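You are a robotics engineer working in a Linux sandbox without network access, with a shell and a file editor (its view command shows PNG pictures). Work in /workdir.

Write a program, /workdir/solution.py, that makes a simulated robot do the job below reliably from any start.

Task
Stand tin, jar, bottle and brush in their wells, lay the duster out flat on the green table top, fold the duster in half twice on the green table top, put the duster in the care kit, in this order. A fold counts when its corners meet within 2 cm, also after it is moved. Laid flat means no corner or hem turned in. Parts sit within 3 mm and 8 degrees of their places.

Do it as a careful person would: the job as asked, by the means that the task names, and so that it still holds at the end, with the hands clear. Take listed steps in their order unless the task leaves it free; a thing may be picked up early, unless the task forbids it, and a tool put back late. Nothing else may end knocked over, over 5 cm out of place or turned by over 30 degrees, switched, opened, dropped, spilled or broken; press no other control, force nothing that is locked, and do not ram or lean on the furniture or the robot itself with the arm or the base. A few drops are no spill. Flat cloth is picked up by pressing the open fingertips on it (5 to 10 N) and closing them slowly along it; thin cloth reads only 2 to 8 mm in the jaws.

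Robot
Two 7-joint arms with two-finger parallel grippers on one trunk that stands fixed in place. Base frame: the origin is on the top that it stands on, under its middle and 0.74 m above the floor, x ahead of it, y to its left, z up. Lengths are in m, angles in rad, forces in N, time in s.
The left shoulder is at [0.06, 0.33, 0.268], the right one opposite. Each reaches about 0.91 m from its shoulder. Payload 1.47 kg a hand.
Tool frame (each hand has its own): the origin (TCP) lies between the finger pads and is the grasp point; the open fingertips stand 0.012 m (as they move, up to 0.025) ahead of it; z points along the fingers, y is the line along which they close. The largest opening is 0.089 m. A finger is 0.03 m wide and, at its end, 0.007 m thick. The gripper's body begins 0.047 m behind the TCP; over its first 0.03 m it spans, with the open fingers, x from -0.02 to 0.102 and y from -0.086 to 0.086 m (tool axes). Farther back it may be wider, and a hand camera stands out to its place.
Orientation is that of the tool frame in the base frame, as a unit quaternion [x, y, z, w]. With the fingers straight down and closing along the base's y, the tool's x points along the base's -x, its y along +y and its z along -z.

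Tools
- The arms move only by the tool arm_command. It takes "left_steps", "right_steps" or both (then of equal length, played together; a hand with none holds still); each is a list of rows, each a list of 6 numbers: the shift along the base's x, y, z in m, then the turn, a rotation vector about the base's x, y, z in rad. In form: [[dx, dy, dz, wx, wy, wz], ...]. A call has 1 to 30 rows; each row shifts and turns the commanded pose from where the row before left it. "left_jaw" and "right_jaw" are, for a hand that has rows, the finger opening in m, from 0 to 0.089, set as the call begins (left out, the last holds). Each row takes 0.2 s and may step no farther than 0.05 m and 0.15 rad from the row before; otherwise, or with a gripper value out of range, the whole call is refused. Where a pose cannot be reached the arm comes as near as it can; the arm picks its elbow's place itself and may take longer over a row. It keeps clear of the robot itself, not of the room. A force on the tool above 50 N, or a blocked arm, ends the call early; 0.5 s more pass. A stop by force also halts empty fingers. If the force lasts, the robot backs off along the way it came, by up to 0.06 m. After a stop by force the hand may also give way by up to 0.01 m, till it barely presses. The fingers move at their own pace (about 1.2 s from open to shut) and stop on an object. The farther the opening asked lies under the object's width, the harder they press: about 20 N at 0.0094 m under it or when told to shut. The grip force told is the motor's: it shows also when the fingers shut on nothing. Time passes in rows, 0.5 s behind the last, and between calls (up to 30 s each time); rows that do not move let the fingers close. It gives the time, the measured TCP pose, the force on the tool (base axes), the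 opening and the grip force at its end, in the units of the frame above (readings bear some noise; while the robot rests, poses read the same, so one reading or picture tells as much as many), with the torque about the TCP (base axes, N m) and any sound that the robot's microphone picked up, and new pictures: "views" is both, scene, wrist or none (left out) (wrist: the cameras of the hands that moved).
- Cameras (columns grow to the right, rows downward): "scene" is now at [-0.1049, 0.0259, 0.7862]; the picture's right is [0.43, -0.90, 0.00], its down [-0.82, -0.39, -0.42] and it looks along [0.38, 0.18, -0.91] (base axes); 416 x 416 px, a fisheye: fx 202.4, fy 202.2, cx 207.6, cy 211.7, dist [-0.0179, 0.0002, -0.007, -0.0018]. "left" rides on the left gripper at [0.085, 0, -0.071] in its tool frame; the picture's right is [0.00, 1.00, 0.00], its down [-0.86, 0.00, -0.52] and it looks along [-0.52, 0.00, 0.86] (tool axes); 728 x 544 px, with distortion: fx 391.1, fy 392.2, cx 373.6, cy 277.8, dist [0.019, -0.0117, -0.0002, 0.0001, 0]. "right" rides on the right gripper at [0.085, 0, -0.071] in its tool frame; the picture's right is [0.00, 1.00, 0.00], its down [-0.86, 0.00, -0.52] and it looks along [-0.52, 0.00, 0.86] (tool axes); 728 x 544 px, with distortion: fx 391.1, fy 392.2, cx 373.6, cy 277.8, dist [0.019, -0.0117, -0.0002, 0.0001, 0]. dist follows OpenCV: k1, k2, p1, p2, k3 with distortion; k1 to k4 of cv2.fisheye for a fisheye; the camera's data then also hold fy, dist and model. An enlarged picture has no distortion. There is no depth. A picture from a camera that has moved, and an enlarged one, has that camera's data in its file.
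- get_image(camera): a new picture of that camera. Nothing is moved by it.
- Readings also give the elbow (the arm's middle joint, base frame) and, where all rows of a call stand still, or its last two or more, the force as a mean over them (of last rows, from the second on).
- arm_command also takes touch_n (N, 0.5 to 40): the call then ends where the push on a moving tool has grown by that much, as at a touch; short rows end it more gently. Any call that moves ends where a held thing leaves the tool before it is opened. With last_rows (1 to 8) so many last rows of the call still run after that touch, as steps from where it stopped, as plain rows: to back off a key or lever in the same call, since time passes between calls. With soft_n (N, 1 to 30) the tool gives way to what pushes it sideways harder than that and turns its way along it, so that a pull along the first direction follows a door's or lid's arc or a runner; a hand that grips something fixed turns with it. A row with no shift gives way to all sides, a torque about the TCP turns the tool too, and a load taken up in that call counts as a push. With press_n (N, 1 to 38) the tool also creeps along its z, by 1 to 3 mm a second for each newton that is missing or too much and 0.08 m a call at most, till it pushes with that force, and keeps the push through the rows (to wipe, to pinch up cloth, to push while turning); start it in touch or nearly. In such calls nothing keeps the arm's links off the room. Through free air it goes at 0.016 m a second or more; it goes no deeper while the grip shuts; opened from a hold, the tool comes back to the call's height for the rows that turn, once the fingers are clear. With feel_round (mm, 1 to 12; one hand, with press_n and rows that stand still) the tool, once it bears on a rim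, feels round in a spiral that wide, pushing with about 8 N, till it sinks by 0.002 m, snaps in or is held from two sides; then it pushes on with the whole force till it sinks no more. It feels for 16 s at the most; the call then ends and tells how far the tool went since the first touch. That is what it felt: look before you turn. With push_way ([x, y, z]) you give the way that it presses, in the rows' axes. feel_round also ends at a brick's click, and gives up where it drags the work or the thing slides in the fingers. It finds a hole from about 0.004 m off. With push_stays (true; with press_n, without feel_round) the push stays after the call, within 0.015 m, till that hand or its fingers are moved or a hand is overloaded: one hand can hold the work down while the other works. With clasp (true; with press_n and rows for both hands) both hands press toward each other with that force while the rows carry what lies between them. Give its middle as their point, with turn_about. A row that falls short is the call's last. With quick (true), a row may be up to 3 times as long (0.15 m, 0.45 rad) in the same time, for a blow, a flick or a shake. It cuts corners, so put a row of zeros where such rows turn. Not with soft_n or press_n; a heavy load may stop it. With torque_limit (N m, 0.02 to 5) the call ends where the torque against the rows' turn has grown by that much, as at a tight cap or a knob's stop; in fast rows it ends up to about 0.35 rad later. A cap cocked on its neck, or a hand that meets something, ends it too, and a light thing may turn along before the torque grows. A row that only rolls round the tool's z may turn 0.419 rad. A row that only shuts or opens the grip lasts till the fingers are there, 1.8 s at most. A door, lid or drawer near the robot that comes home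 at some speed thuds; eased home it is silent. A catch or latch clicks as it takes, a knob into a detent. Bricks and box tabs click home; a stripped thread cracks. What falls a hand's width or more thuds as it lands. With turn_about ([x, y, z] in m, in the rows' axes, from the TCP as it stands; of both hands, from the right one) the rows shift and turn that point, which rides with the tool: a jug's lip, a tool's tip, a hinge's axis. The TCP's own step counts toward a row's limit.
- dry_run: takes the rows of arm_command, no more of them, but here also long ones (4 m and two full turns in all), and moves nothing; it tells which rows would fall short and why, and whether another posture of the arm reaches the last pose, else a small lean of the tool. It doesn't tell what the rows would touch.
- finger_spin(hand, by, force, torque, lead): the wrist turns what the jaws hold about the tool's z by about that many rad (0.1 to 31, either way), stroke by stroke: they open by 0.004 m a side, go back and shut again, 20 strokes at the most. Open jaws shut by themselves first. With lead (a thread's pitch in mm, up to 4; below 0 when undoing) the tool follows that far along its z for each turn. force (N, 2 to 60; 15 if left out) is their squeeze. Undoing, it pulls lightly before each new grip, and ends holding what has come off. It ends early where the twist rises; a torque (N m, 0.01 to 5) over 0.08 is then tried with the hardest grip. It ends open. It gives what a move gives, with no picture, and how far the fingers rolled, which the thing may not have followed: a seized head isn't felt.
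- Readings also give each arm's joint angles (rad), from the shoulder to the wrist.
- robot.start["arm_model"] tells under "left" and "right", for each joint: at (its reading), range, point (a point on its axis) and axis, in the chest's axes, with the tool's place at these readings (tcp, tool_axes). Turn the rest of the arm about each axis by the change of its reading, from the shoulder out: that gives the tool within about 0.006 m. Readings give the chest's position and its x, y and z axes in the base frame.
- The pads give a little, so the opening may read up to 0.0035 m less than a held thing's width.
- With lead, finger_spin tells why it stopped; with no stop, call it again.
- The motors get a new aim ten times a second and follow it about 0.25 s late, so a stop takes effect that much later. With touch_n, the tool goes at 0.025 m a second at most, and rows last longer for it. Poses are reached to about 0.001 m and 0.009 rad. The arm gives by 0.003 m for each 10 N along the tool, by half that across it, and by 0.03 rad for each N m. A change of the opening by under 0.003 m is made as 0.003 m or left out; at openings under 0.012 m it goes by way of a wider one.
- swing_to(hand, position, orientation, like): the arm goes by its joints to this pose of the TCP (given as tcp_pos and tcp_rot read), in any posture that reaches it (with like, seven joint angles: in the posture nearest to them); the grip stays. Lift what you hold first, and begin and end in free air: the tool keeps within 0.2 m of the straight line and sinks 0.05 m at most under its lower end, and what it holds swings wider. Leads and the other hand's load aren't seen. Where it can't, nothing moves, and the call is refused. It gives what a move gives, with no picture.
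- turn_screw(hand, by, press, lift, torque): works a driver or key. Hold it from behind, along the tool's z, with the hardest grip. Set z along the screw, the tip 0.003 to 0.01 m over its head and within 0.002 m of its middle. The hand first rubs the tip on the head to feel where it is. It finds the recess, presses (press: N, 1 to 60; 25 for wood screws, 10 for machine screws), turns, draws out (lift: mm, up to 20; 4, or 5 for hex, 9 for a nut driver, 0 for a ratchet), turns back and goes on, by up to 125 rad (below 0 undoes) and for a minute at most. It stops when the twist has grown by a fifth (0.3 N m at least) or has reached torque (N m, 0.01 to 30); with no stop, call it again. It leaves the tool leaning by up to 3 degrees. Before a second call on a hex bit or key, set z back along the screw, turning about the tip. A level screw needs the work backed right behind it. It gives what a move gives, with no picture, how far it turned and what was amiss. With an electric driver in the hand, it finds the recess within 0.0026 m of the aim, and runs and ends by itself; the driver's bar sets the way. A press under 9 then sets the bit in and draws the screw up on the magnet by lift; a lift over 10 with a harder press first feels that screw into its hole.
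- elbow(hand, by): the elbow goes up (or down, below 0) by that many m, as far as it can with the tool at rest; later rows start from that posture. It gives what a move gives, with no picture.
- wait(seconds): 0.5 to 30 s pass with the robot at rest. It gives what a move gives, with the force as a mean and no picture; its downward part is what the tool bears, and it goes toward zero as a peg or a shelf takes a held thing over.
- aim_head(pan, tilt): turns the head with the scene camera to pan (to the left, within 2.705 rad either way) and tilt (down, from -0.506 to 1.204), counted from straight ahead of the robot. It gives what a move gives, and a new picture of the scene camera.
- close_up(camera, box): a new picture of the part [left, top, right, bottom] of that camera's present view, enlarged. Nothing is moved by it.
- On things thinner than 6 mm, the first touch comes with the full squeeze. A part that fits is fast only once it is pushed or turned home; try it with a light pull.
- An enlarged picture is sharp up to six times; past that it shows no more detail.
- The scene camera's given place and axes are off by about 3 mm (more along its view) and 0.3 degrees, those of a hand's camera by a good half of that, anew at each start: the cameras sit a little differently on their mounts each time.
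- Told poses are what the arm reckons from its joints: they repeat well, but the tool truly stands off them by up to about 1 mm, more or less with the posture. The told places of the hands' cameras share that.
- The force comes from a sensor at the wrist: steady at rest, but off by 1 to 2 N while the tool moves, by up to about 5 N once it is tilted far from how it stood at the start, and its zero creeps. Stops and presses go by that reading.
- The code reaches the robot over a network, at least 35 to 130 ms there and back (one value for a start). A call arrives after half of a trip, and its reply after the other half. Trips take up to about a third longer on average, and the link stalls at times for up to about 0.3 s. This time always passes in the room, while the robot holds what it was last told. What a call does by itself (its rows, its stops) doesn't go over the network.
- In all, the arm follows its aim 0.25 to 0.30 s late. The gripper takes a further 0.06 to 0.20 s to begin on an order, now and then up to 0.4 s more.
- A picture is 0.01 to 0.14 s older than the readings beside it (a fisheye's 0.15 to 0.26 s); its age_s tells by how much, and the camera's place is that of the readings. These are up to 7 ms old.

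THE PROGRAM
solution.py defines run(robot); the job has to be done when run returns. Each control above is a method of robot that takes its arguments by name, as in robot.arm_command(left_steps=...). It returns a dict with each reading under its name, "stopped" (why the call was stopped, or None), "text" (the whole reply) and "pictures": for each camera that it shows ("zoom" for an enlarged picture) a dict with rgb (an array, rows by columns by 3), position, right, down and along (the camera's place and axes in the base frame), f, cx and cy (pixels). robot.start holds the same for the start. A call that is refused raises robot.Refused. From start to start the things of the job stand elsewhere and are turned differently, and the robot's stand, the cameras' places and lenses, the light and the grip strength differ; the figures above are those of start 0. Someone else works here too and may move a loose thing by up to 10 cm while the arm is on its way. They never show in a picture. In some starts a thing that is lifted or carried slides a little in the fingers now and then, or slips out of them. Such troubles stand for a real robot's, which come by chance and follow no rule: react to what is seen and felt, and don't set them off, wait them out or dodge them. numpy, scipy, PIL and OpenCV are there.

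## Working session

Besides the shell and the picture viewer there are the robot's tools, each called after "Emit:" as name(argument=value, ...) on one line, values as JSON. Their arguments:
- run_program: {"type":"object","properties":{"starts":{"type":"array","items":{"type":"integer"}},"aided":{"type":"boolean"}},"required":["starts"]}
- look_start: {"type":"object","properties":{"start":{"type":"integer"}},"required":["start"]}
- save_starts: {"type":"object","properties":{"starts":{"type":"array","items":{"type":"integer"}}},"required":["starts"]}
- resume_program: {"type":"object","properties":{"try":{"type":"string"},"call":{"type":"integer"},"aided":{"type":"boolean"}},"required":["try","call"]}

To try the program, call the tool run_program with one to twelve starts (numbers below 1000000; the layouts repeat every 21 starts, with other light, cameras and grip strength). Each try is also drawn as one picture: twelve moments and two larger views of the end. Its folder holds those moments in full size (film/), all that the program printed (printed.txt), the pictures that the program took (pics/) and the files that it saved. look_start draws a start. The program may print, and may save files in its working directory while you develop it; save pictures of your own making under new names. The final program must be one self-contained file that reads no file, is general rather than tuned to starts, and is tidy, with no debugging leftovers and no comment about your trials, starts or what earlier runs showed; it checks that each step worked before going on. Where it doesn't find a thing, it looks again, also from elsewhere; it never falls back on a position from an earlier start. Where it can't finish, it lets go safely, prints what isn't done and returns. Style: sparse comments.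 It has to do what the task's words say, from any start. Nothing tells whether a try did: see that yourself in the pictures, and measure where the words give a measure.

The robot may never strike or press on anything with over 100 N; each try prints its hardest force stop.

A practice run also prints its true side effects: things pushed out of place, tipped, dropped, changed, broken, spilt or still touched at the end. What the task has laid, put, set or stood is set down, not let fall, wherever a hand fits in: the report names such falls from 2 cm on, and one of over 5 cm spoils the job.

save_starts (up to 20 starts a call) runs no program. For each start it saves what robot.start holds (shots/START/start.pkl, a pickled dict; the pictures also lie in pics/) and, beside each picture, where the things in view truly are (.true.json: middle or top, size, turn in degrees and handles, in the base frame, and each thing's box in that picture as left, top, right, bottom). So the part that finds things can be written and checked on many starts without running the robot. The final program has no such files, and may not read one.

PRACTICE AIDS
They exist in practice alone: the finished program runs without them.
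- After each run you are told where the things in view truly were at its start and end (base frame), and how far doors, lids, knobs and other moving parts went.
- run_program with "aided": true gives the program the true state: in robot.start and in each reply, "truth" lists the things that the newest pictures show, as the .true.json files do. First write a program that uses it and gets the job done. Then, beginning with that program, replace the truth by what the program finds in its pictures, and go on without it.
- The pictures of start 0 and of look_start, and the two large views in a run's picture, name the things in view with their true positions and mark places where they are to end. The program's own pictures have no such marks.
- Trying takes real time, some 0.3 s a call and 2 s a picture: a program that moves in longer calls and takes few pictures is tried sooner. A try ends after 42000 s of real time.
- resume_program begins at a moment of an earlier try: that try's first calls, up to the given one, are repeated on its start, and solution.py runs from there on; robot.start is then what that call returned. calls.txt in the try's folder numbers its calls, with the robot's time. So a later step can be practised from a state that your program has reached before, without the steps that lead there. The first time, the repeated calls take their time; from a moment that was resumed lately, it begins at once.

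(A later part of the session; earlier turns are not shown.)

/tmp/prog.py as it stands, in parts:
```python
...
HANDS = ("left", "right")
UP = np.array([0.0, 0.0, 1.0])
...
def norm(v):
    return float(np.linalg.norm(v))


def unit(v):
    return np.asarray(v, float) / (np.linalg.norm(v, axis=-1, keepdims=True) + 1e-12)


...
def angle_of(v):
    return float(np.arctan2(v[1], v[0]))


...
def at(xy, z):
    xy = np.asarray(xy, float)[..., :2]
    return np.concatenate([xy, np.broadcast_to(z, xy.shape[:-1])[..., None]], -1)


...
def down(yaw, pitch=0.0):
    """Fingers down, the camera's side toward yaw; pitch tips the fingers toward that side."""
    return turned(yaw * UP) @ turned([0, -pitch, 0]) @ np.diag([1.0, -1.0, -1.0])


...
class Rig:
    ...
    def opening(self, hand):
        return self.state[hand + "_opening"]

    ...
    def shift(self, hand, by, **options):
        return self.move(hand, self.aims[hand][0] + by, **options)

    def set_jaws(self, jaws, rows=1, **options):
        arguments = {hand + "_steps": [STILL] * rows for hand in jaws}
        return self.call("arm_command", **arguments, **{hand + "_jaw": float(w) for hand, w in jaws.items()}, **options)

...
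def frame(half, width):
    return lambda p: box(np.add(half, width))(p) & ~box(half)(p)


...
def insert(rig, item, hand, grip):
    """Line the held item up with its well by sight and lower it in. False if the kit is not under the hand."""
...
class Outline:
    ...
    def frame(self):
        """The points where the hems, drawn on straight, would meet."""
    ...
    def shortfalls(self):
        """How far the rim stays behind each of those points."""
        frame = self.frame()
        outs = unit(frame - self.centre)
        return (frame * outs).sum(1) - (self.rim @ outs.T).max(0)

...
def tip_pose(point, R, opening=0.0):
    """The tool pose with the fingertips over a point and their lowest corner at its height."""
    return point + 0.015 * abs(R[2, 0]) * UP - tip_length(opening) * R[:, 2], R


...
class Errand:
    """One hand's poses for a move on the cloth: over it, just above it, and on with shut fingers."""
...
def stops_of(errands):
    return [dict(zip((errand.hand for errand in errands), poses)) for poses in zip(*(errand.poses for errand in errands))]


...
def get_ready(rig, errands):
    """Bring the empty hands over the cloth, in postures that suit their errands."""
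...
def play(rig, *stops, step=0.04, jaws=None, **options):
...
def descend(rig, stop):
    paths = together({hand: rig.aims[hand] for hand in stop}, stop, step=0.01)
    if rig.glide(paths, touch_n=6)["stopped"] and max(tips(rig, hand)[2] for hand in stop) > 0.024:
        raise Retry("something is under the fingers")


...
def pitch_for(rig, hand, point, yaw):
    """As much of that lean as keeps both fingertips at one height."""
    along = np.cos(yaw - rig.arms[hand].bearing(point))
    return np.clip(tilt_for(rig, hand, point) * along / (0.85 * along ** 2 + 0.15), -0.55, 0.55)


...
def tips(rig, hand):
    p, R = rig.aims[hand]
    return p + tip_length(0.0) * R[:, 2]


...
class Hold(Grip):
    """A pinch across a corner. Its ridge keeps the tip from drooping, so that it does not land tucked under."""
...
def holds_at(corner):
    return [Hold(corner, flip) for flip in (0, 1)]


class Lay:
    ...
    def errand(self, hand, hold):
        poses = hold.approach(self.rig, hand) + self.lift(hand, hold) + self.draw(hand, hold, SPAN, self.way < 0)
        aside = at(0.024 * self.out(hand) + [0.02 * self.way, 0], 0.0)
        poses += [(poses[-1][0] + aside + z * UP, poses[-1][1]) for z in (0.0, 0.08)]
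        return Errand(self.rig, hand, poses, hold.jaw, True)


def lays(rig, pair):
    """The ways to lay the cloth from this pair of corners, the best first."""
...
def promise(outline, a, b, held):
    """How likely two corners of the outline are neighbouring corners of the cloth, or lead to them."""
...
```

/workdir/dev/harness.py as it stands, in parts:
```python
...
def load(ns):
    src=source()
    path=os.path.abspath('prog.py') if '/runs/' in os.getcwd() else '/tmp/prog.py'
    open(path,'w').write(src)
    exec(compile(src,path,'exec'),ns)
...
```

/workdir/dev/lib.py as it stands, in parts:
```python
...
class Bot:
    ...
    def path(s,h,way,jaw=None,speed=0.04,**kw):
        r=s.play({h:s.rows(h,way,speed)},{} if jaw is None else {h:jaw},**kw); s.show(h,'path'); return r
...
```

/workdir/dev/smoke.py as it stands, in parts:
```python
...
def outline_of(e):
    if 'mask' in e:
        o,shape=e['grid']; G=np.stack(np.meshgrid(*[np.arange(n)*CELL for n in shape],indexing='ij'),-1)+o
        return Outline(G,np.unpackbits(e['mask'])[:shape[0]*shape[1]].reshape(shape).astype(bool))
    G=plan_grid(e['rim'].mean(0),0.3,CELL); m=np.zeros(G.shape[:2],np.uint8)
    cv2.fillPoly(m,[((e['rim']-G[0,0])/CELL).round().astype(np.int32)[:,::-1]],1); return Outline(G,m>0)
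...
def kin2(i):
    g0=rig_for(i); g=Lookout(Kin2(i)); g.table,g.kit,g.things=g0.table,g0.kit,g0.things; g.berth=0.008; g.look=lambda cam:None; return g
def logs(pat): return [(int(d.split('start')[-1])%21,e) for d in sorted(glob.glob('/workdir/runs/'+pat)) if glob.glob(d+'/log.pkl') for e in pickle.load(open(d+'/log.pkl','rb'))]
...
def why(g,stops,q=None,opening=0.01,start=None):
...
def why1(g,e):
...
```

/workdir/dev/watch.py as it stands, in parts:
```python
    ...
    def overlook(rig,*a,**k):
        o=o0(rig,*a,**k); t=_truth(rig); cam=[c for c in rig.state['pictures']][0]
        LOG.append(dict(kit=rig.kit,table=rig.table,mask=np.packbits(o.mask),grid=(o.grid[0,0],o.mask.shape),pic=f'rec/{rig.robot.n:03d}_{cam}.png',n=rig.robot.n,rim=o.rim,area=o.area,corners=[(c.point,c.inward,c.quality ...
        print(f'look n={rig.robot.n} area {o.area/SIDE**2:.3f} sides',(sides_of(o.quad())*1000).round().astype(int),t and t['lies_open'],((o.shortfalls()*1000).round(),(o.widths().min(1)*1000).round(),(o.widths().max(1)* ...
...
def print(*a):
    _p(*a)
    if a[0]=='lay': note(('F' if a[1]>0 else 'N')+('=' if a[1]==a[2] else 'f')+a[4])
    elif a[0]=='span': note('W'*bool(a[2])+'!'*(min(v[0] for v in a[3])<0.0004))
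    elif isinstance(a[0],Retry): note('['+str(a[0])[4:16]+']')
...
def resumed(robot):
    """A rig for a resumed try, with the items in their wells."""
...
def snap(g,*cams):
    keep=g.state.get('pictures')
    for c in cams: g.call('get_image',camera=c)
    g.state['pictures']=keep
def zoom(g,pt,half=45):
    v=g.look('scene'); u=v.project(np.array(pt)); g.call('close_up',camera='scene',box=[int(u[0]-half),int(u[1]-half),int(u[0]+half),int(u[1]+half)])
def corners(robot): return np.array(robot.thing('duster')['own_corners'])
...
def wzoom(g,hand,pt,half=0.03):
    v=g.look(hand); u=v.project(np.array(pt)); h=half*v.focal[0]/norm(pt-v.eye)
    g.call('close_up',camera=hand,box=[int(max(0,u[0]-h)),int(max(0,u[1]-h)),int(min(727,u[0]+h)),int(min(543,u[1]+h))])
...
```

View /workdir/viz/m.png

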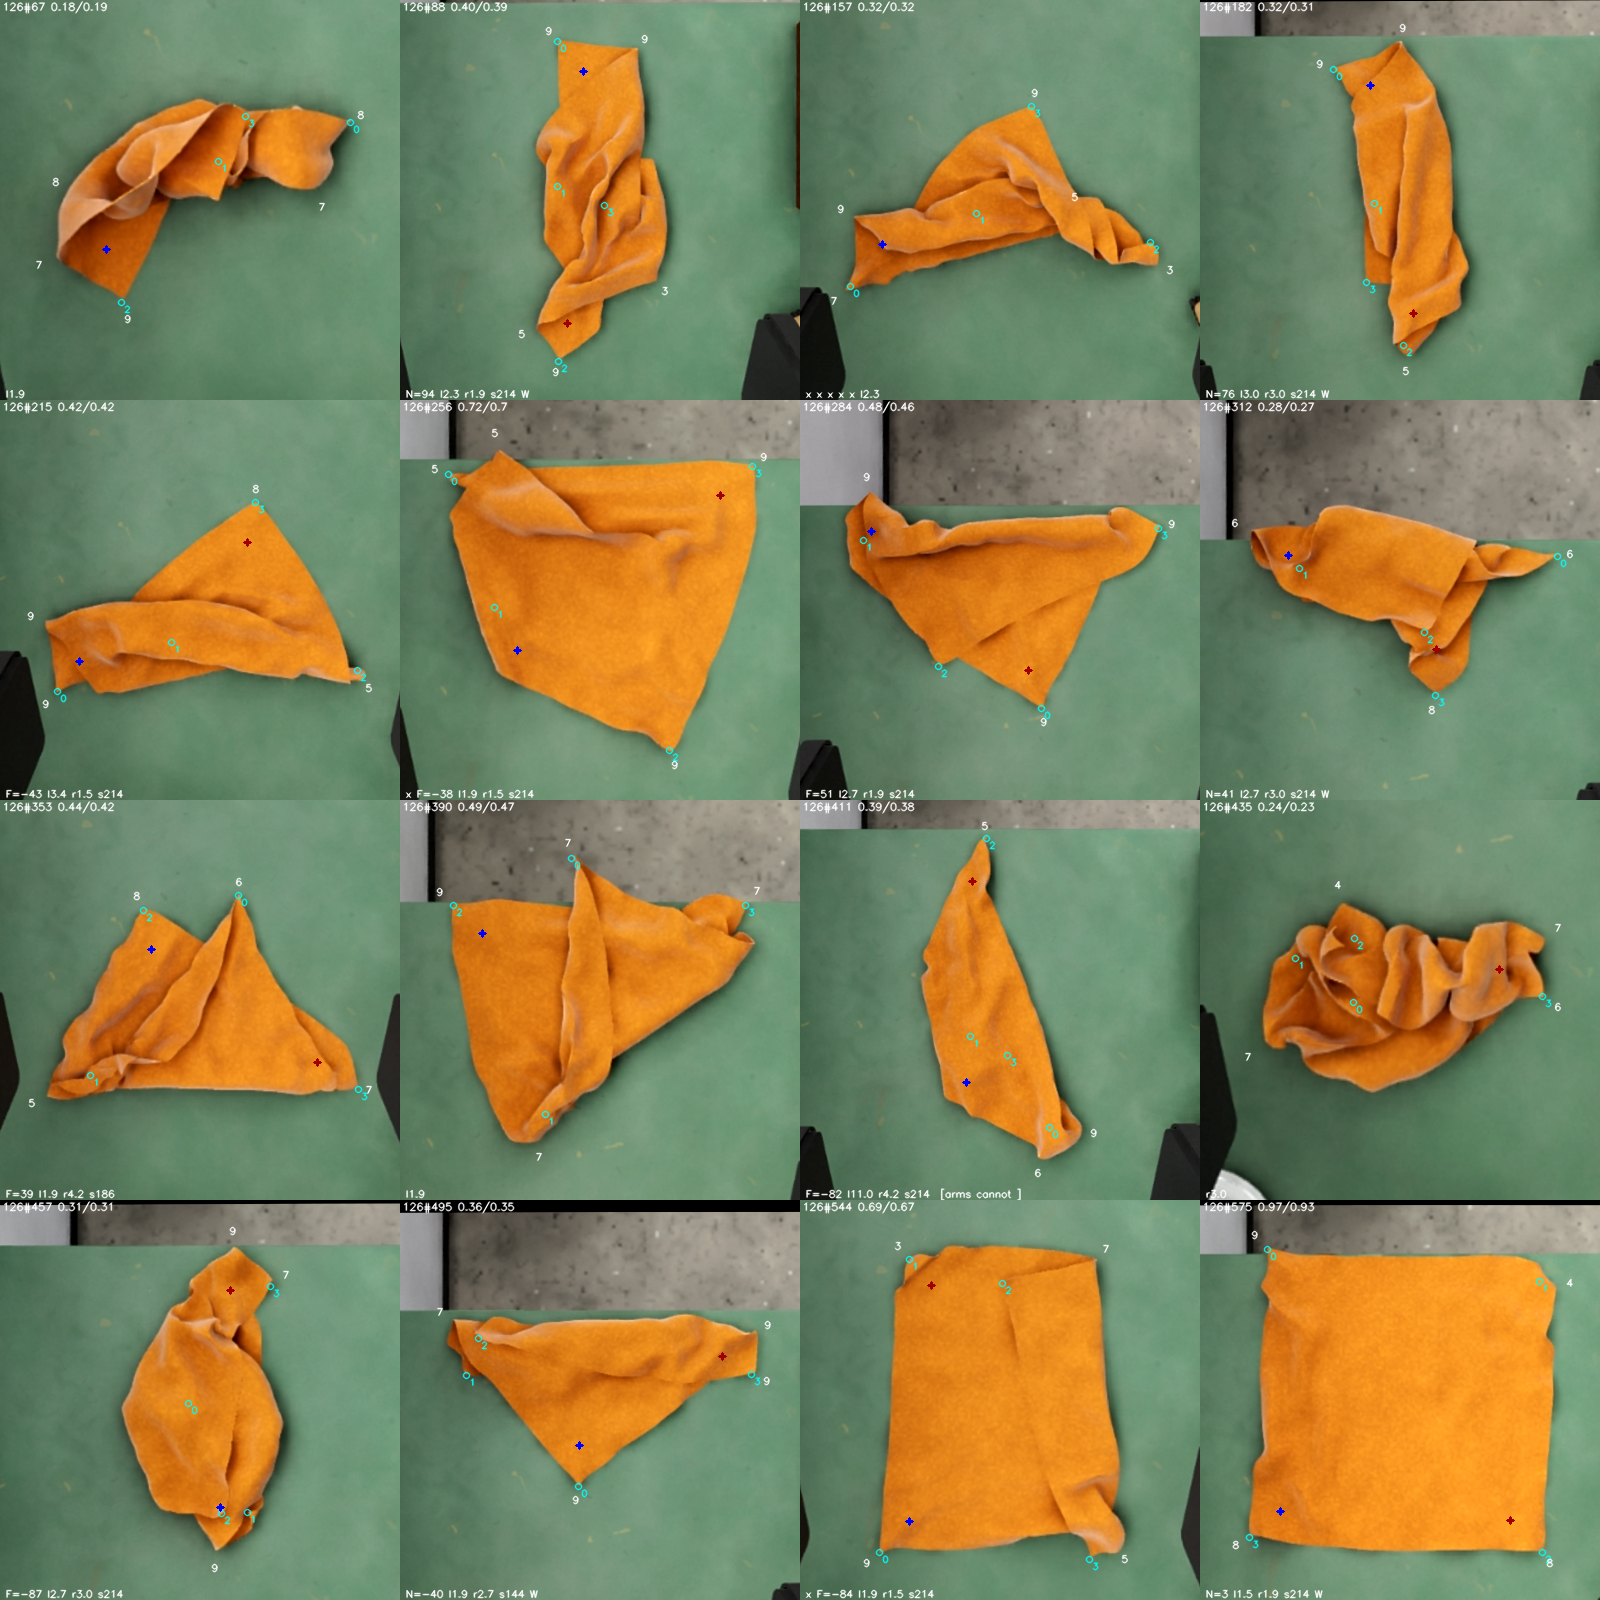

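```bash
cd /workdir && cat dev/smoke.py; cat > /tmp/b1.py <<'E'
exec(open('/workdir/dev/smoke.py').read().split("if __name__")[0])
import collections
rows=[]
for d in sorted(glob.glob('/workdir/runs/09[05]_start*')):
    if not os.path.exists(d+'/log.pkl'): continue
    L=pickle.load(open(d+'/log.pkl','rb'))
    for e,n in zip(L,L[1:]):
        if not e['truth'] or e['area']>0.9*SIDE**2 or e.get('stage') or not e['marks']: continue
        o=outline_of(e); C=np.array(e['truth']['own_corners'])[:,:2]
        ident={}
        for c in o.corners:
            dd=np.linalg.norm(C-c.point,axis=1); ident[id(c)]=dd.argmin() if dd.min()<0.022 else -1
        pairs=sorted(((promise(o,a,b,[]),a,b) for a,b in itertools.combinations(o.corners,2)),key=lambda t:-t[0])
        kind=lambda i,j:'adj' if i>=0 and j>=0 and (i-j)%2 else 'diag' if i>=0 and j>=0 and i!=j else 'one' if max(i,j)>=0 else 'none'
        rank=next((k for k,(s,a,b) in enumerate(pairs) if kind(ident[id(a)],ident[id(b)])=='adj'),-1)
        M=dict(e['marks']); idm=[(lambda dd:dd.argmin() if dd.min()<0.062 else -1)(np.linalg.norm(C-p,axis=1)) for p in M.values()]
        used=kind(*idm) if len(idm)==2 else 'solo' if idm[0]>=0 else 'solo0'
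        rows.append((d[-12:],e['area']/SIDE**2,rank,used,n['area']/SIDE**2,e['note']))
for lo,hi in ((0,.28),(.28,.4),(.4,.6),(.6,.9)):
    R=[r for r in rows if lo<=r[1]<hi]; print(lo,hi,len(R),'rank of adj',sorted(collections.Counter(min(r[2],4) for r in R).items()))
    for u in ('adj','diag','one','none','solo','solo0'):
        S=[r[4] for r in R if r[3]==u]
        if S: print('   ',u,len(S),np.percentile(S,[10,50,90]).round(2))
print([(r[0][-7:],r[3]) for r in rows if r[2]==0 and r[3]!='adj'])
E
python /tmp/b1.py
```

```text
import sys; sys.path.insert(0,'/workdir/dev')
import harness,pickle,glob,time,numpy as np
src=open('/workdir/dev/fake.py').read().replace('from fit1 import *','')
harness.load(globals()); exec(src)
def outline_of(e):
    if 'mask' in e:
        o,shape=e['grid']; G=np.stack(np.meshgrid(*[np.arange(n)*CELL for n in shape],indexing='ij'),-1)+o
        return Outline(G,np.unpackbits(e['mask'])[:shape[0]*shape[1]].reshape(shape).astype(bool))
    G=plan_grid(e['rim'].mean(0),0.3,CELL); m=np.zeros(G.shape[:2],np.uint8)
    cv2.fillPoly(m,[((e['rim']-G[0,0])/CELL).round().astype(np.int32)[:,::-1]],1); return Outline(G,m>0)
def square(c,yaw,half=SIDE/2+0.002):
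    G=plan_grid(c,0.25,CELL); return Outline(G,box(half)(local(G,np.r_[c,yaw])))
class Kin2(Kin):
    def out(s):
        r=super().out()
        for h in HANDS: r.update({h+'_opening':max(s.o[h],0.0015),h+'_finger_force':20,h+'_contact_force':[0,0,0]})
        return r
def kin2(i):
    g0=rig_for(i); g=Lookout(Kin2(i)); g.table,g.kit,g.things=g0.table,g0.kit,g0.things; g.berth=0.008; g.look=lambda cam:None; return g
def logs(pat): return [(int(d.split('start')[-1])%21,e) for d in sorted(glob.glob('/workdir/runs/'+pat)) if glob.glob(d+'/log.pkl') for e in pickle.load(open(d+'/log.pkl','rb'))]
def terms(g,hand,q,opening,partner):
    arm=g.arms[hand]; upper,lower,tool=arm.spheres(q,opening); moving=np.vstack([upper[5:],lower,tool]); things=list(g.things.values())
    T=dict(wall=g.table[3]-0.005-(moving[:,1]+moving[:,3]).max(),trunk=gap(moving,TRUNK)-0.015,utrunk=gap(upper[5:],TRUNK)-0.032,partner=gap(moving,partner)-0.01,
      tool_arm=gap(tool,partner[:ARM_BEADS])-0.035,arm_tool=gap(moving[:-len(tool)],partner[ARM_BEADS:])-0.035,self=gap(np.vstack([lower[3:],tool]),upper[:9])-0.01,
      slack=(arm.slack(q)-0.04)/10,far=g.table[1]+0.12-(tool[:,0]+tool[:,3]).max(),things=gap(tool,np.vstack(things))-0.004 if things else 1,
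      ground=(tool[:,2]-tool[:,3]*0.9-g.ground(tool)).min()+0.002,low=(lower[:,2]-lower[:,3]).min()-0.05)
    k=min(T,key=T.get); return k,round(float(T[k]),3)
def why(g,stops,q=None,opening=0.01,start=None):
    q=dict(q or {h:g.joints(h) for h in HANDS}); paths=together(start or {h:g.aims[h] for h in stops[0]},*stops); worst=(1,)
    for n,poses in enumerate(zip(*paths.values())):
        for h,pose in zip(paths,poses):
            q[h]=g.arms[h].advance(q[h],*pose)
            if q[h] is None: return ('unreachable',h,n,pose[0].round(3),worst)
        for h in paths:
            k,v=terms(g,h,q[h],opening,g.body(other(h),q[other(h)],opening)); worst=min(worst,(v,k,h,n,tuple(paths[h][n][0].round(3).tolist()),q[h].round(1).tolist() if k=='slack' else ''))
    return worst
def hem(o,n): return sorted(o.corners,key=lambda c:-c.point@np.array(n))[:2]
def why1(g,e):
    out=[]; arm=g.arms[e.hand]
    for q in g.postures(e.hand,*e.poses[0],e.jaw,NOBODY):
        sw=arm.swivel(q); res='ok'
        for k in range(1,len(e.poses)):
            for pose in line(e.poses[k-1],e.poses[k]):
                q=arm.advance(q,*pose)
                if q is None: res=f'unreach@{k}'; break
                n,v=terms(g,e.hand,q,e.jaw if k<3 else 0.01,NOBODY)
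                if v<0: res=f'{n}@{k}'+(str(np.argmin(np.minimum(q-arm.limits[:,0],arm.limits[:,1]-q))) if n=='slack' else ''); break
                if e.hand=='left' and not(abs(q[1])>0.25 and q[3]<2.84): res=f'q@{k}{q[[0,1,3]].round(1)}'; break
            if res!='ok': break
        out.append(f'{sw:.1f}:{res}')
    return ' '.join(out[:3])
def rect(c,yaw,half):
    G=plan_grid(c,0.25,CELL); return Outline(G,box(half)(local(G,np.r_[c,yaw])))
if __name__=='__main__':
    L=iter([e for i,e in logs('049_start4')][:8]+[logs('058_start4')[1][1]])
    def overlook(rig,*a):
        o=outline_of(next(L)); print('look',round(o.area/SIDE**2,2),(o.shortfalls()*1000).round()); return o
    t=time.time()
    try: flatten(kin2(4))
    except StopIteration: print('end')
    print(time.time()-t)Traceback (most recent call last):
  File "/tmp/b1.py", line 5, in <module>
    if not os.path.exists(d+'/log.pkl'): continue
           ^^
NameError: name 'os' is not defined. Did you forget to import 'os'?
```

```bash
cd /workdir && sed -i 's/^import harness,pickle,glob,time,numpy as np/import harness,pickle,glob,time,os,collections,numpy as np/' dev/smoke.py && python /tmp/b1.py
```

```text
0 0.28 42 rank of adj [(-1, 17), (0, 3), (1, 3), (2, 3), (3, 2), (4, 14)]
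    solo 37 [0.27 0.35 0.43]
    solo0 5 [0.26 0.3  0.45]
0.28 0.4 81 rank of adj [(-1, 29), (0, 7), (1, 13), (2, 10), (3, 2), (4, 20)]
    adj 23 [0.35 0.47 0.84]
    diag 19 [0.32 0.37 0.54]
    one 24 [0.25 0.41 0.59]
    none 3 [0.23 0.37 0.38]
    solo 10 [0.31 0.35 0.44]
    solo0 2 [0.29 0.29 0.3 ]
0.4 0.6 77 rank of adj [(-1, 20), (0, 31), (1, 7), (2, 8), (3, 3), (4, 8)]
    adj 41 [0.39 0.83 1.  ]
    diag 7 [0.4  0.44 0.57]
    one 20 [0.39 0.57 0.75]
    none 1 [0.52 0.52 0.52]
    solo 7 [0.36 0.39 0.44]
    solo0 1 [0.42 0.42 0.42]
0.6 0.9 92 rank of adj [(-1, 8), (0, 41), (1, 21), (2, 15), (3, 4), (4, 3)]
    adj 82 [0.68 0.88 1.01]
    diag 5 [0.51 0.58 0.91]
    one 4 [0.5  0.65 0.82]
    solo 1 [0.43 0.43 0.43]
[('tart106', 'solo'), ('tart106', 'diag'), ('tart112', 'solo'), ('tart112', 'one'), ('tart113', 'one'), ('tart113', 'one'), ('tart113', 'solo'), ('tart122', 'solo'), ('tart124', 'solo'), ('tart124', 'one'), ('tart124', 'one'), ('tart126', 'solo'), ('tart126', 'diag'), ('tart126', 'solo'), ('tart130', 'diag'), ('tart131', 'diag'), ('tart133', 'solo'), ('tart135', 'solo'), ('tart137', 'solo'), ('tart137', 'solo')]
```

```bash
cd /workdir && cat > /tmp/b2.py <<'E'
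exec(open('/workdir/dev/smoke.py').read().split("if __name__")[0])
rows=[]
for i,e in logs('095_*'):
    if not e['truth'] or not e['note'].startswith(' x') or e['area']>0.9*SIDE**2: continue
    o=outline_of(e); g=kin2(i); g.table,g.kit=e['table'],e['kit']
    s,a,b=max(((promise(o,a,b,[]),a,b) for a,b in itertools.combinations(o.corners,2)),key=lambda t:t[0])
    print(i,e['n'],round(e['area']/SIDE**2,2),a.point.round(2),b.point.round(2))
    for order in (1,-1):
        cs=dict(zip(HANDS,(a,b)[::order])); lay=Lay(g,cs)
        if abs(lay.turn)>=2.3: continue
        out=[]
        for h in HANDS:
            r=[why1(g,lay.errand(h,hold)) for hold in holds_at(cs[h])]
            out.append('ok' if any('ok' in x for x in r) else ' / '.join(x[:34] or 'none' for x in r))
        print('    ',int(lay.way),round(np.degrees(lay.turn)),out)
E
time python /tmp/b2.py | head -130
```

```text
0 157 0.32 [0.44 0.09] [0.26 0.28]
     1 -45 ['ok', 'ok']
0 256 0.72 [0.32 0.05] [ 0.59 -0.03]
     -1 -74 ['ok', 'ok']
     1 106 ['ok', 'ok']
0 544 0.69 [0.27 0.01] [0.54 0.03]
     -1 -94 ['ok', 'ok']
     1 86 ['ok', 'ok']
2 298 0.85 [0.53 0.26] [0.26 0.26]
     -1 91 ['ok', 'ok']
     1 -89 ['ok', 'ok']
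2 403 0.85 [0.52 0.25] [0.24 0.23]
     -1 87 ['ok', 'ok']
     1 -93 ['ok', 'ok']
2 436 0.81 [0.31 0.03] [ 0.59 -0.01]
     -1 -83 ['ok', 'ok']
     1 97 ['ok', 'ok']
2 464 0.84 [ 0.25 -0.02] [0.17 0.24]
     -1 -17 ['ok', 'ok']
3 143 0.4 [0.21 0.09] [0.45 0.18]
     1 -112 ['0.8:slack@56 1.0:slack@56 0.5:slac / 0.8:wall@6 1.0:wall@6 0.5:wall@6', 'ok']
     -1 68 ['ok', 'ok']
4 213 0.47 [0.58 0.27] [0.38 0.19]
     -1 68 ['ok', 'ok']
     1 -112 ['ok', 'ok']
4 252 0.64 [0.51 0.06] [0.34 0.29]
     1 -37 ['0.8:self@2 1.0:self@2 0.6:q@1[-0.4 / 0.8:self@2 1.0:self@2 0.6:q@1[-0.4', 'ok']
4 593 0.89 [ 0.28 -0.02] [0.27 0.26]
     -1 -2 ['ok', 'ok']
5 152 0.3 [0.45 0.22] [0.21 0.19]
     -1 83 ['ok', 'ok']
     1 -97 ['0.8:q@8[-0.1 -0.2  2.4] 1.0:q@8[-0 / 0.8:q@8[-0.1 -0.2  2.4] 1.0:q@8[-0', 'ok']
5 178 0.33 [0.46 0.12] [0.22 0.23]
     -1 115 ['ok', 'ok']
     1 -65 ['ok', 'ok']
5 211 0.33 [0.3  0.05] [0.27 0.3 ]
     -1 -5 ['ok', 'ok']
5 284 0.4 [0.6  0.06] [0.61 0.28]
     1 3 ['ok', 'ok']
5 315 0.35 [0.58 0.05] [0.59 0.34]
     1 3 ['ok', 'ok']
7 128 0.28 [0.4  0.09] [0.32 0.34]
     1 -15 ['0.8:q@1[-0.7 -0.9  2.9] 1.0:q@1[-0 / 0.8:q@1[-0.7 -0.9  2.9] 1.0:q@1[-0', 'ok']
7 412 0.89 [ 0.5  -0.07] [0.55 0.22]
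     1 10 ['ok', '0.0:ground@2 -0.3:ground@2 0.3:gro / 0.0:ground@2 -0.3:ground@2 0.3:gro']
7 589 0.73 [ 0.59 -0.02] [0.55 0.27]
     1 -9 ['ok', 'ok']
7 614 0.68 [ 0.59 -0.03] [0.56 0.27]
     1 -5 ['ok', 'ok']
8 153 0.32 [0.42 0.09] [0.17 0.21]
     1 115 ['ok', 'ok']
     -1 -65 ['ok', 'ok']
9 341 0.34 [0.28 0.28] [0.47 0.13]
     -1 -52 ['ok', 'ok']
     1 128 ['ok', 'ok']
9 633 0.3 [0.41 0.06] [0.54 0.19]
     1 45 ['ok', 'ok']
12 166 0.29 [0.3  0.12] [0.55 0.2 ]
     1 -107 ['0.8:slack@56 1.0:slack@56 0.5:slac / 0.8:q@8[-0.  -0.2  2.4] 1.0:q@8[-0', 'ok']
     -1 73 ['ok', 'ok']
12 200 0.29 [0.48 0.14] [0.24 0.22]
     -1 108 ['ok', 'ok']
     1 -72 ['ok', 'ok']
12 275 0.55 [0.25 0.01] [0.52 0.01]
     -1 -90 ['ok', 'ok']
     1 90 ['ok', 'ok']
12 566 0.82 [0.52 0.22] [0.25 0.3 ]
     -1 105 ['ok', 'ok']
     1 -75 ['ok', 'ok']
12 596 0.84 [0.25 0.02] [0.25 0.29]
     -1 -1 ['ok', 'ok']
12 628 0.85 [0.53 0.22] [0.26 0.29]
     -1 105 ['ok', 'ok']
     1 -75 ['ok', 'ok']
12 661 0.81 [0.54 0.22] [0.26 0.3 ]
     -1 105 ['ok', 'ok']
     1 -75 ['ok', 'ok']
12 691 0.89 [0.54 0.23] [0.26 0.3 ]
     -1 104 ['ok', 'ok']
     1 -76 ['ok', 'ok']
12 730 0.89 [0.25 0.01] [0.26 0.3 ]
     -1 2 ['ok', 'ok']
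17 174 0.33 [0.32 0.04] [0.55 0.1 ]
     -1 -105 ['ok', 'ok']
     1 75 ['ok', 'ok']
17 243 0.3 [0.45 0.12] [0.15 0.16]
     1 97 ['ok', 'ok']
     -1 -83 ['ok', 'ok']
17 410 0.35 [ 0.22 -0.02] [0.4  0.07]
     -1 -118 ['ok', 'ok']
     1 62 ['ok', 'ok']
19 166 0.32 [0.47 0.15] [0.39 0.31]
     1 -28 ['ok', 'ok']
19 225 0.58 [0.53 0.08] [0.39 0.32]
     -1 -32 ['0.8:self@12 1.0:self@12 0.5:self@1 / 0.8:self@12 1.0:self@12 0.5:self@1', 'ok']
19 265 0.42 [0.34 0.19] [0.55 0.35]
     1 -126 ['0.5:slack@26 0.3:slack@26 0.0:q@1[ / 0.8:q@8[-0.3 -0.2  2.5] 1.0:q@8[-0', 'ok']
     -1 54 ['ok', 'ok']
19 335 0.34 [0.22 0.07] [0.46 0.06]
     -1 -89 ['0.8:ground@2 1.0:ground@2 0.5:grou / 0.8:ground@2 1.0:ground@2 0.5:grou', 'ok']
     1 91 ['ok', '-0.0:ground@2 -0.3:ground@2 0.3:gr / -0.0:ground@2 -0.3:ground@2 0.3:gr']
19 356 0.32 [0.35 0.16] [0.56 0.25]
     -1 -111 ['0.8:slack@66 1.0:slack@66 0.5:slac / 0.8:self@12 1.0:self@12 0.5:self@1', 'ok']
     1 69 ['ok', 'ok']
19 439 0.35 [0.47 0.27] [0.19 0.26]
     -1 87 ['0.8:utrunk@10 1.0:utrunk@10 0.5:se / 0.8:slack@26 0.5:self@12 0.3:self@', 'ok']
     1 -93 ['ok', 'ok']
19 478 0.8 [0.54 0.06] [0.55 0.36]
     1 3 ['ok', 'ok']
19 537 0.55 [0.54 0.21] [0.28 0.3 ]
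     -1 109 ['0.8:utrunk@10 1.0:utrunk@10 0.5:ut / 0.8:slack@56 1.0:slack@56 0.5:slac', 'ok']
     1 -71 ['ok', 'ok']
19 558 0.65 [0.56 0.09] [0.55 0.37]
     1 -3 ['ok', 'ok']
19 601 0.87 [0.48 0.3 ] [0.21 0.36]
     -1 102 ['ok', 'ok']
     1 -78 ['ok', 'ok']
19 641 0.77 [0.55 0.11] [0.54 0.35]
     1 -2 ['ok', 'ok']
19 676 0.76 [0.56 0.1 ] [0.55 0.33]
     1 -1 ['ok', 'ok']
real	1m5.629s
user	1m4.282s
sys	0m0.372s
```

```bash
cd /workdir && cat > /tmp/b3.py <<'E'
exec(open('/workdir/dev/smoke.py').read().split("if __name__")[0])
for i,e in logs('095_*'):
    if not e['truth'] or not e['note'].startswith(' x') or e['area']>0.9*SIDE**2: continue
    o=outline_of(e); g=kin2(i); g.table,g.kit=e['table'],e['kit']
    s,a,b=max(((promise(o,a,b,[]),a,b) for a,b in itertools.combinations(o.corners,2)),key=lambda t:t[0])
    res={}
    for lay,holds,E in lays(g,(a,b)):
        key=(int(lay.way),round(np.degrees(lay.turn)))
        if not all(x.postures for x in E): res.setdefault(key,(-1,'single')); continue
        S=stops_of(E)
        for qs in itertools.product(*[x.postures for x in E]):
            q=dict(zip(HANDS,qs))
            w=min(why(g,S[1:3],q,Hold.jaw,S[0]),why(g,S[1:],q,0.01,S[0]),key=lambda w:w[0] if w[0]!='unreachable' else -1)
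            if w[0]!='unreachable' and w[0]>res.get(key,(-1,))[0]: res[key]=w[:5]
    print(i,e['n'],a.point.round(2),b.point.round(2),str(res).replace("'",''))
E
time python /tmp/b3.py
```

```text
0 157 [0.44 0.09] [0.26 0.28] {(1, -45): (-0.013, partner, left, 3, (0.294, 0.235, 0.087))}
0 256 [0.32 0.05] [ 0.59 -0.03] {(-1, -74): (-0.015, partner, left, 12, (0.392, 0.075, 0.228)), (1, 106): (-0.046, partner, left, 10, (0.545, 0.006, 0.195))}
0 544 [0.27 0.01] [0.54 0.03] {(-1, -94): (-0.007, partner, left, 8, (0.309, 0.036, 0.127)), (1, 86): (-0.013, partner, left, 8, (0.499, 0.052, 0.127))}
2 298 [0.53 0.26] [0.26 0.26] {(-1, 91): (-0.025, partner, left, 12, (0.49, 0.274, 0.223)), (1, -89): (-0.016, partner, left, 8, (0.304, 0.249, 0.13))}
2 403 [0.52 0.25] [0.24 0.23] {(-1, 87): (-0.013, partner, left, 12, (0.474, 0.263, 0.228)), (1, -93): (-0.027, partner, left, 6, (0.288, 0.223, 0.063))}
2 436 [0.31 0.03] [ 0.59 -0.01] {(-1, -83): (-0.001, partner, left, 12, (0.382, 0.063, 0.228)), (1, 97): (-0.03, partner, left, 9, (0.547, 0.019, 0.161))}
2 464 [ 0.25 -0.02] [0.17 0.24] {(-1, -17): (-0.019, arm_tool, left, 10, (0.198, 0.184, 0.198))}
3 143 [0.21 0.09] [0.45 0.18] {(-1, 68): (0.006, utrunk, left, 36, (0.357, 0.223, 0.06)), (1, -112): (-1, single)}
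4 213 [0.58 0.27] [0.38 0.19] {(-1, 68): (-0.031, partner, left, 7, (0.551, 0.239, 0.093)), (1, -112): (-0.042, arm_tool, left, 10, (0.417, 0.218, 0.194))}
4 252 [0.51 0.06] [0.34 0.29] {(1, -37): (-1, single)}
4 593 [ 0.28 -0.02] [0.27 0.26] {(-1, -2): (0.008, self, left, 37, (0.302, 0.24, 0.035))}
5 152 [0.45 0.22] [0.21 0.19] {(-1, 83): (-0.022, partner, left, 9, (0.407, 0.213, 0.161)), (1, -97): (-1, single)}
5 178 [0.46 0.12] [0.22 0.23] {(-1, 115): (-0.036, partner, left, 12, (0.434, 0.169, 0.214)), (1, -65): (-0.017, partner, left, 10, (0.277, 0.214, 0.196))}
5 211 [0.3  0.05] [0.27 0.3 ] {(-1, -5): (0.007, self, left, 37, (0.303, 0.299, 0.036))}
5 284 [0.6  0.06] [0.61 0.28] {(1, 3): (0.009, ground, left, 5, (0.578, 0.262, 0.031))}
5 315 [0.58 0.05] [0.59 0.34] {(1, 3): (0.009, ground, left, 5, (0.558, 0.318, 0.031))}
7 128 [0.4  0.09] [0.32 0.34] {(1, -15): (-1, single)}
7 412 [ 0.5  -0.07] [0.55 0.22] {(1, 10): (-1, single)}
7 589 [ 0.59 -0.02] [0.55 0.27] {(1, -9): (0.009, ground, left, 5, (0.524, 0.235, 0.031))}
7 614 [ 0.59 -0.03] [0.56 0.27] {(1, -5): (0.009, ground, left, 5, (0.544, 0.236, 0.031))}
8 153 [0.42 0.09] [0.17 0.21] {(-1, -65): (-0.025, partner, left, 9, (0.225, 0.191, 0.164)), (1, 115): (-0.04, partner, left, 11, (0.378, 0.136, 0.205))}
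9 341 [0.28 0.28] [0.47 0.13] {(-1, -52): (-0.007, arm_tool, left, 10, (0.325, 0.258, 0.197)), (1, 128): (-0.057, partner, left, 15, (0.422, 0.196, 0.24))}
9 633 [0.41 0.06] [0.54 0.19] {(1, 45): (-0.038, partner, left, 5, (0.504, 0.162, 0.031))}
12 166 [0.3  0.12] [0.55 0.2 ] {(-1, 73): (-0.006, partner, left, 11, (0.506, 0.204, 0.219)), (1, -107): (-1, single)}
12 200 [0.48 0.14] [0.24 0.22] {(-1, 108): (-0.032, partner, left, 12, (0.45, 0.18, 0.216)), (1, -72): (-0.013, partner, left, 10, (0.299, 0.208, 0.195))}
12 275 [0.25 0.01] [0.52 0.01] {(-1, -90): (0.003, partner, left, 8, (0.291, 0.037, 0.127)), (1, 90): (-0.012, partner, left, 9, (0.48, 0.033, 0.161))}
12 566 [0.52 0.22] [0.25 0.3 ] {(-1, 105): (-0.035, partner, left, 2, (0.493, 0.2, 0.105)), (1, -75): (-0.013, partner, left, 3, (0.29, 0.26, 0.087))}
12 596 [0.25 0.02] [0.25 0.29] {(-1, -1): (0.008, self, left, 37, (0.298, 0.275, 0.036))}
12 628 [0.53 0.22] [0.26 0.29] {(-1, 105): (-0.036, partner, left, 2, (0.502, 0.196, 0.105)), (1, -75): (-0.012, partner, left, 3, (0.297, 0.256, 0.087))}
12 661 [0.54 0.22] [0.26 0.3 ] {(-1, 105): (-0.029, partner, left, 2, (0.505, 0.198, 0.105)), (1, -75): (-0.006, partner, left, 6, (0.294, 0.258, 0.063))}
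12 691 [0.54 0.23] [0.26 0.3 ] {(-1, 104): (-0.029, partner, left, 13, (0.505, 0.277, 0.237)), (1, -76): (-0.006, partner, left, 6, (0.297, 0.262, 0.063))}
12 730 [0.25 0.01] [0.26 0.3 ] {(-1, 2): (0.008, self, left, 37, (0.298, 0.276, 0.036))}
17 174 [0.32 0.04] [0.55 0.1 ] {(-1, -105): (-0.024, partner, left, 24, (0.448, 0.168, 0.311)), (1, 75): (-0.021, partner, left, 10, (0.499, 0.098, 0.194))}
17 243 [0.45 0.12] [0.15 0.16] {(-1, -83): (-0.03, partner, left, 15, (0.266, 0.193, 0.259)), (1, 97): (-0.002, partner, left, 9, (0.4, 0.142, 0.161))}
17 410 [ 0.22 -0.02] [0.4  0.07] {(-1, -118): (-0.039, partner, left, 26, (0.49, 0.173, 0.324)), (1, 62): (-0.023, arm_tool, right, 12, (0.266, 0.002, 0.234))}
19 166 [0.47 0.15] [0.39 0.31] {(1, -28): (-0.04, arm_tool, left, 3, (0.386, 0.265, 0.085))}
19 225 [0.53 0.08] [0.39 0.32] {(-1, -32): (-1, single)}
19 265 [0.34 0.19] [0.55 0.35] {(-1, 54): (-1, single), (1, -126): (-1, single)}
19 335 [0.22 0.07] [0.46 0.06] {(-1, -89): (-1, single), (1, 91): (-1, single)}
19 356 [0.35 0.16] [0.56 0.25] {(-1, -111): (-1, single), (1, 69): (-0.013, partner, left, 10, (0.512, 0.236, 0.194))}
19 439 [0.47 0.27] [0.19 0.26] {(-1, 87): (-1, single), (1, -93): (-0.053, partner, left, 11, (0.251, 0.268, 0.194))}
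19 478 [0.54 0.06] [0.55 0.36] {(1, 3): (0.009, ground, left, 5, (0.534, 0.324, 0.031))}
19 537 [0.54 0.21] [0.28 0.3 ] {(-1, 109): (-1, single), (1, -71): (-0.016, partner, left, 8, (0.311, 0.273, 0.116))}
19 558 [0.56 0.09] [0.55 0.37] {(1, -3): (0.009, ground, left, 5, (0.521, 0.336, 0.031))}
19 601 [0.48 0.3 ] [0.21 0.36] {(-1, 102): (-1, single), (1, -78): (-0.043, partner, left, 3, (0.25, 0.325, 0.088))}
19 641 [0.55 0.11] [0.54 0.35] {(1, -2): (0.009, ground, left, 5, (0.513, 0.326, 0.031))}
19 676 [0.56 0.1 ] [0.55 0.33] {(1, -1): (0.009, ground, left, 5, (0.52, 0.307, 0.031))}
real	4m43.964s
user	4m37.816s
sys	0m0.425s
```

```bash
cd /workdir && cat dev/x6.py | head -50; cat dev/zs.py; cat dev/l.sh; cat > dev/y1.py <<'E'
import sys; sys.path.insert(0,'/workdir/dev')
import harness,traceback,time; harness.load(globals()); exec(open('/workdir/dev/watch.py').read())
def show(g,hand,pt,label,half=0.05):
    wzoom(g,hand,at(pt,0.005),half); C=corners(g.robot); print(label,(C*1000).round().astype(int).tolist(),g.opening(hand))
def bend_back(g,o,k,depth=0.09,z=0.035):
    F=o.frame(); out=unit(F[k]-o.centre); hinge=F[k]-max(o.shortfalls()[k],0.0205)*out
    for hand,flip in itertools.product(HANDS,(1,-1)):
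        yaw=angle_of(out)+flip*np.pi/2
        pts=[(-0.004,0.06,0.044),(-0.004,0.0045,0.044),(-0.006,0.02,0),(-0.03,0.05,0),(-0.06,0.052,0),(-depth,z,0),(-0.06,0.052,0),(-0.03,0.05,0),(0.002,0.018,0)]
        R=down(yaw,pitch_for(g,hand,at(hinge,0.0),yaw))
        e=Errand(g,hand,[tip_pose(at(hinge+t*out,h),R,w) for t,h,w in pts],0.044)
        if get_ready(g,[e]): break
    else: print('no way'); return
    S=stops_of([e]); show(g,hand,hinge,'over'); descend(g,S[2]); g.set_jaws({hand:0.005}); g.set_jaws({hand:0.0}); show(g,hand,hinge,'shut')
    play(g,*S[3:7],step=0.02); zoom(g,at(hinge-0.04*out,0.02),25); print('bent',(corners(g.robot)*1000).round().astype(int).tolist(),g.opening(hand),(tips(g,hand)*1000).round())
    play(g,*S[7:],step=0.02); zoom(g,at(hinge-0.04*out,0.02),25)
    g.set_jaws({hand:0.04}); g.shift(hand,0.06*UP,step=0.02); show(g,hand,hinge,'done')
def run(robot):
    robot,g=resumed(robot); g.cloth=np.array([[0.45,0.12]])
    try:
        o=overlook(g); k=o.shortfalls().argmax(); bend_back(g,o,k)
        o=overlook(g); cs(g,'end')
    except Exception: print('CRASH',traceback.format_exc()[-900:])
E
cp dev/y1.py solution.py; ls runs | tail -8
```

```text
import sys; sys.path.insert(0,'/workdir/dev')
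import harness,traceback; harness.load(globals()); exec(open('/workdir/dev/watch.py').read())
def c1(g,label,hand):
    snap(g,'scene'); C=corners(g.robot); d=C[1]-at(g.F,0); print(label,'along',round(d[:2]@g.out*1000),'z',round(d[2]*1000),'tip',round((tips(g,hand)[:2]-g.F)@g.out*1000),round(tips(g,hand)[2]*1000,1),'o',g.opening(hand),g.force(hand))
def run(robot):
    robot,g=resumed(robot); g.berth=0.008; rig=g
    try:
        g.cloth=np.array([[0.38,0.18]]); o=overlook(g); k=o.shortfalls().argmax(); F=g.F=o.frame()[k]; out=g.out=unit(F-o.centre); point=F-0.05*out; hand='left'
        for flip in (1,-1):
            yaw=angle_of(out)+flip*np.pi/2; R=down(yaw)
            e=Errand(rig,hand,[tip_pose(at(point+t*out,z),R) for t,z in ((0,0.06),(0,0.008),(0.03,0.008),(0.03,0.09))],0.06)
            if get_ready(rig,[e]): break
        rig.set_jaws({hand:0.0})
        def to(*pts,step=0.008): rig.glide({hand:line(rig.aims[hand],*[tip_pose(at(F-t*out,z),R) for t,z in pts],step=step)})
        for force,secs in ((6,1),(8,6),(8,30)):
            to((0.05,0.035),(0.045,0.006),(0.011,0.005)); c1(g,'over',hand)
            for _ in range(max(1,secs//6)): rig.call('arm_command',left_steps=[STILL]*min(30,secs*5),press_n=force,push_way=[0,0,-1])
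            c1(g,f'pressed {force} {secs}',hand)
            if secs==1: wzoom(g,hand,at(F-0.02*out,0.0),0.04)
            rig.shift(hand,0.035*UP,step=0.01); c1(g,'up',hand); rig.call('wait',seconds=10); c1(g,'later',hand); wzoom(g,hand,at(F-0.02*out,0.0),0.04)
    except Exception: print('CRASH',traceback.format_exc()[-400:].replace('\n',' '))
"""zs.py cols px run: logged looks, then the zooms"""
import sys,glob; sys.path.insert(0,'/workdir/dev')
from lshow import *
px=int(sys.argv[2]); ims=[]
for r in sys.argv[3:]:
  for d in glob.glob('/workdir/runs/'+r+'*'):
    L=[(e['n'],cell(d,e,px)) for e in pickle.load(open(d+'/log.pkl','rb'))] if os.path.exists(d+'/log.pkl') else []
    L+=[(int(f.split('/')[-1][:3]),cv2.resize(cv2.imread(f),(px,px),interpolation=cv2.INTER_AREA)) for f in glob.glob(d+'/rec/*zoom.png')]
    ims+=[im for n,im in sorted(L,key=lambda e:e[0])]
sheet(ims,int(sys.argv[1]))
grep -hE '^## .|^      > [^s]' /workdir/runs/$1*/trace.txt | cut -c4-${2:-200}
095_start135
095_start137
095_start138
095_start143
095_start145
096_start134
097_start134
098_start134
```

Emit:
resume_program(try="095_start134", call=244, aided=true)

```text
start 134: the program ran to its end; ended at 502 s after 30 calls; force stops 0; side effects: none; picture: runs/099_start134/film.png
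truly, at the start (base frame, m): care kit middle [0.401, -0.145, 0.015], turned 92.0 degrees; horsehair brush middle [0.06, -0.122, 0.018], turned -6.0 degrees; balm tin middle [0.199, -0.009, 0.014], turned -31.0 degrees; wax jar middle [0.256, -0.354, 0.021], turned 6.0 degrees; lotion bottle middle [0.183, -0.138, 0.042], turned 7.0 degrees; duster middle [0.3, 0.184, 0.02], its own corners [[0.373, 0.084, 0.003], [0.319, 0.184, 0.001], [0.181, 0.221, 0.001], [0.344, 0.189, 0.048]], 20% lying open; green table top top [0.2, 0.062, 0.0], turned 0.0 degrees; care kit top [0.4, -0.095, 0.005], turned 92.0 degrees
truly, at the end (base frame, m): care kit middle [0.401, -0.145, 0.015], turned 92.0 degrees; horsehair brush middle [0.403, -0.244, 0.03], turned -178.0 degrees; balm tin middle [0.466, -0.23, 0.026], turned -96.0 degrees; wax jar middle [0.34, -0.224, 0.033], turned 14.0 degrees; lotion bottle middle [0.34, -0.27, 0.054], turned 41.0 degrees; duster middle [0.357, 0.191, 0.002], its own corners [[0.487, 0.032, 0.008], [0.487, 0.298, 0.019], [0.221, 0.342, 0.011], [0.201, 0.063, 0.009]], 95% lying open; green table top top [0.2, 0.062, 0.0], turned 0.0 degrees; care kit top [0.4, -0.095, 0.005], turned 92.0 degrees
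```

```bash
cd /workdir && sh dev/l.sh 099 300; python dev/zs.py 4 330 099
```

```text
look n=4 area 0.940 sides [236 287 259 274] 0.94 (array([ 1., -2.,  1.,  2.]), array([282., 247.]), array([286., 291.]))
over [[483, 32, 10], [478, 292, 18], [215, 338, 12], [198, 56, 9]] 0.044
shut [[483, 31, 10], [472, 284, 15], [215, 338, 12], [198, 56, 9]] 0.0019
bent [[483, 31, 9], [404, 231, 46], [215, 338, 12], [198, 57, 9]] 0.0019 [412. 219.  35.]
done [[487, 32, 8], [487, 298, 19], [221, 342, 11], [201, 63, 9]] 0.04
look n=29 area 0.984 sides [282 288 285 258] 0.95 (array([-7., -3.,  1., 19.]), array([270., 282.]), array([289., 292.]))
end [[487,32,8],[487,298,19],[221,342,11],[201,63,9]] [266. 270. 280. 288.]
```

View /workdir/viz/m.png

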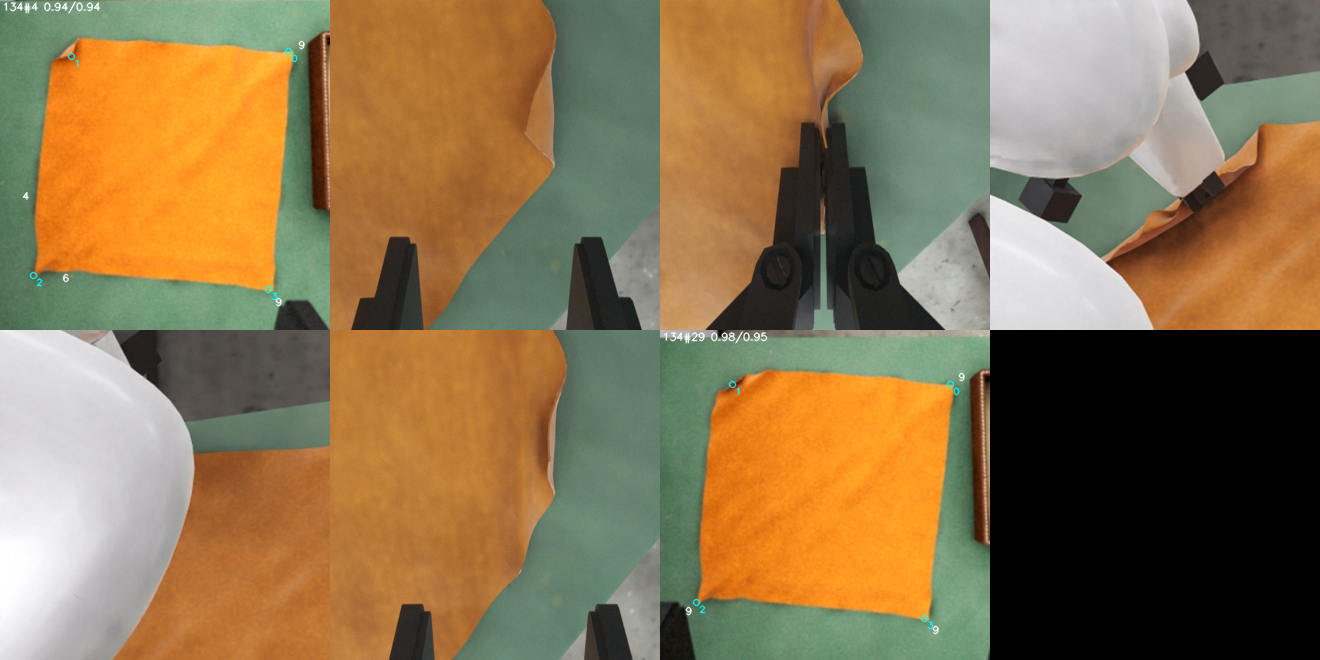

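```bash
cd /workdir && python - <<'E'
s=open('dev/y1.py').read()
s=s.replace("o=overlook(g); k=o.shortfalls().argmax(); bend_back(g,o,k)","overlook(g); o=overlook(g); k=o.shortfalls().argmax(); bend_back(g,o,k)")
s=s.replace("(-0.004,0.06,0.044),(-0.004,0.0045,0.044),(-0.006,0.02,0)","(0,0.06,0.044),(0,0.007,0.044),(-0.004,0.02,0)")
s=s.replace("S=stops_of([e]);","print('hinge',hinge,out,R[:,2]); S=stops_of([e]);")
s=s.replace("zoom(g,at(hinge-0.04*out,0.02),25)","snap(g,'scene')")
open('dev/y1.py','w').write(s)
E
cp dev/y1.py solution.py
```

```text
(no output)
```

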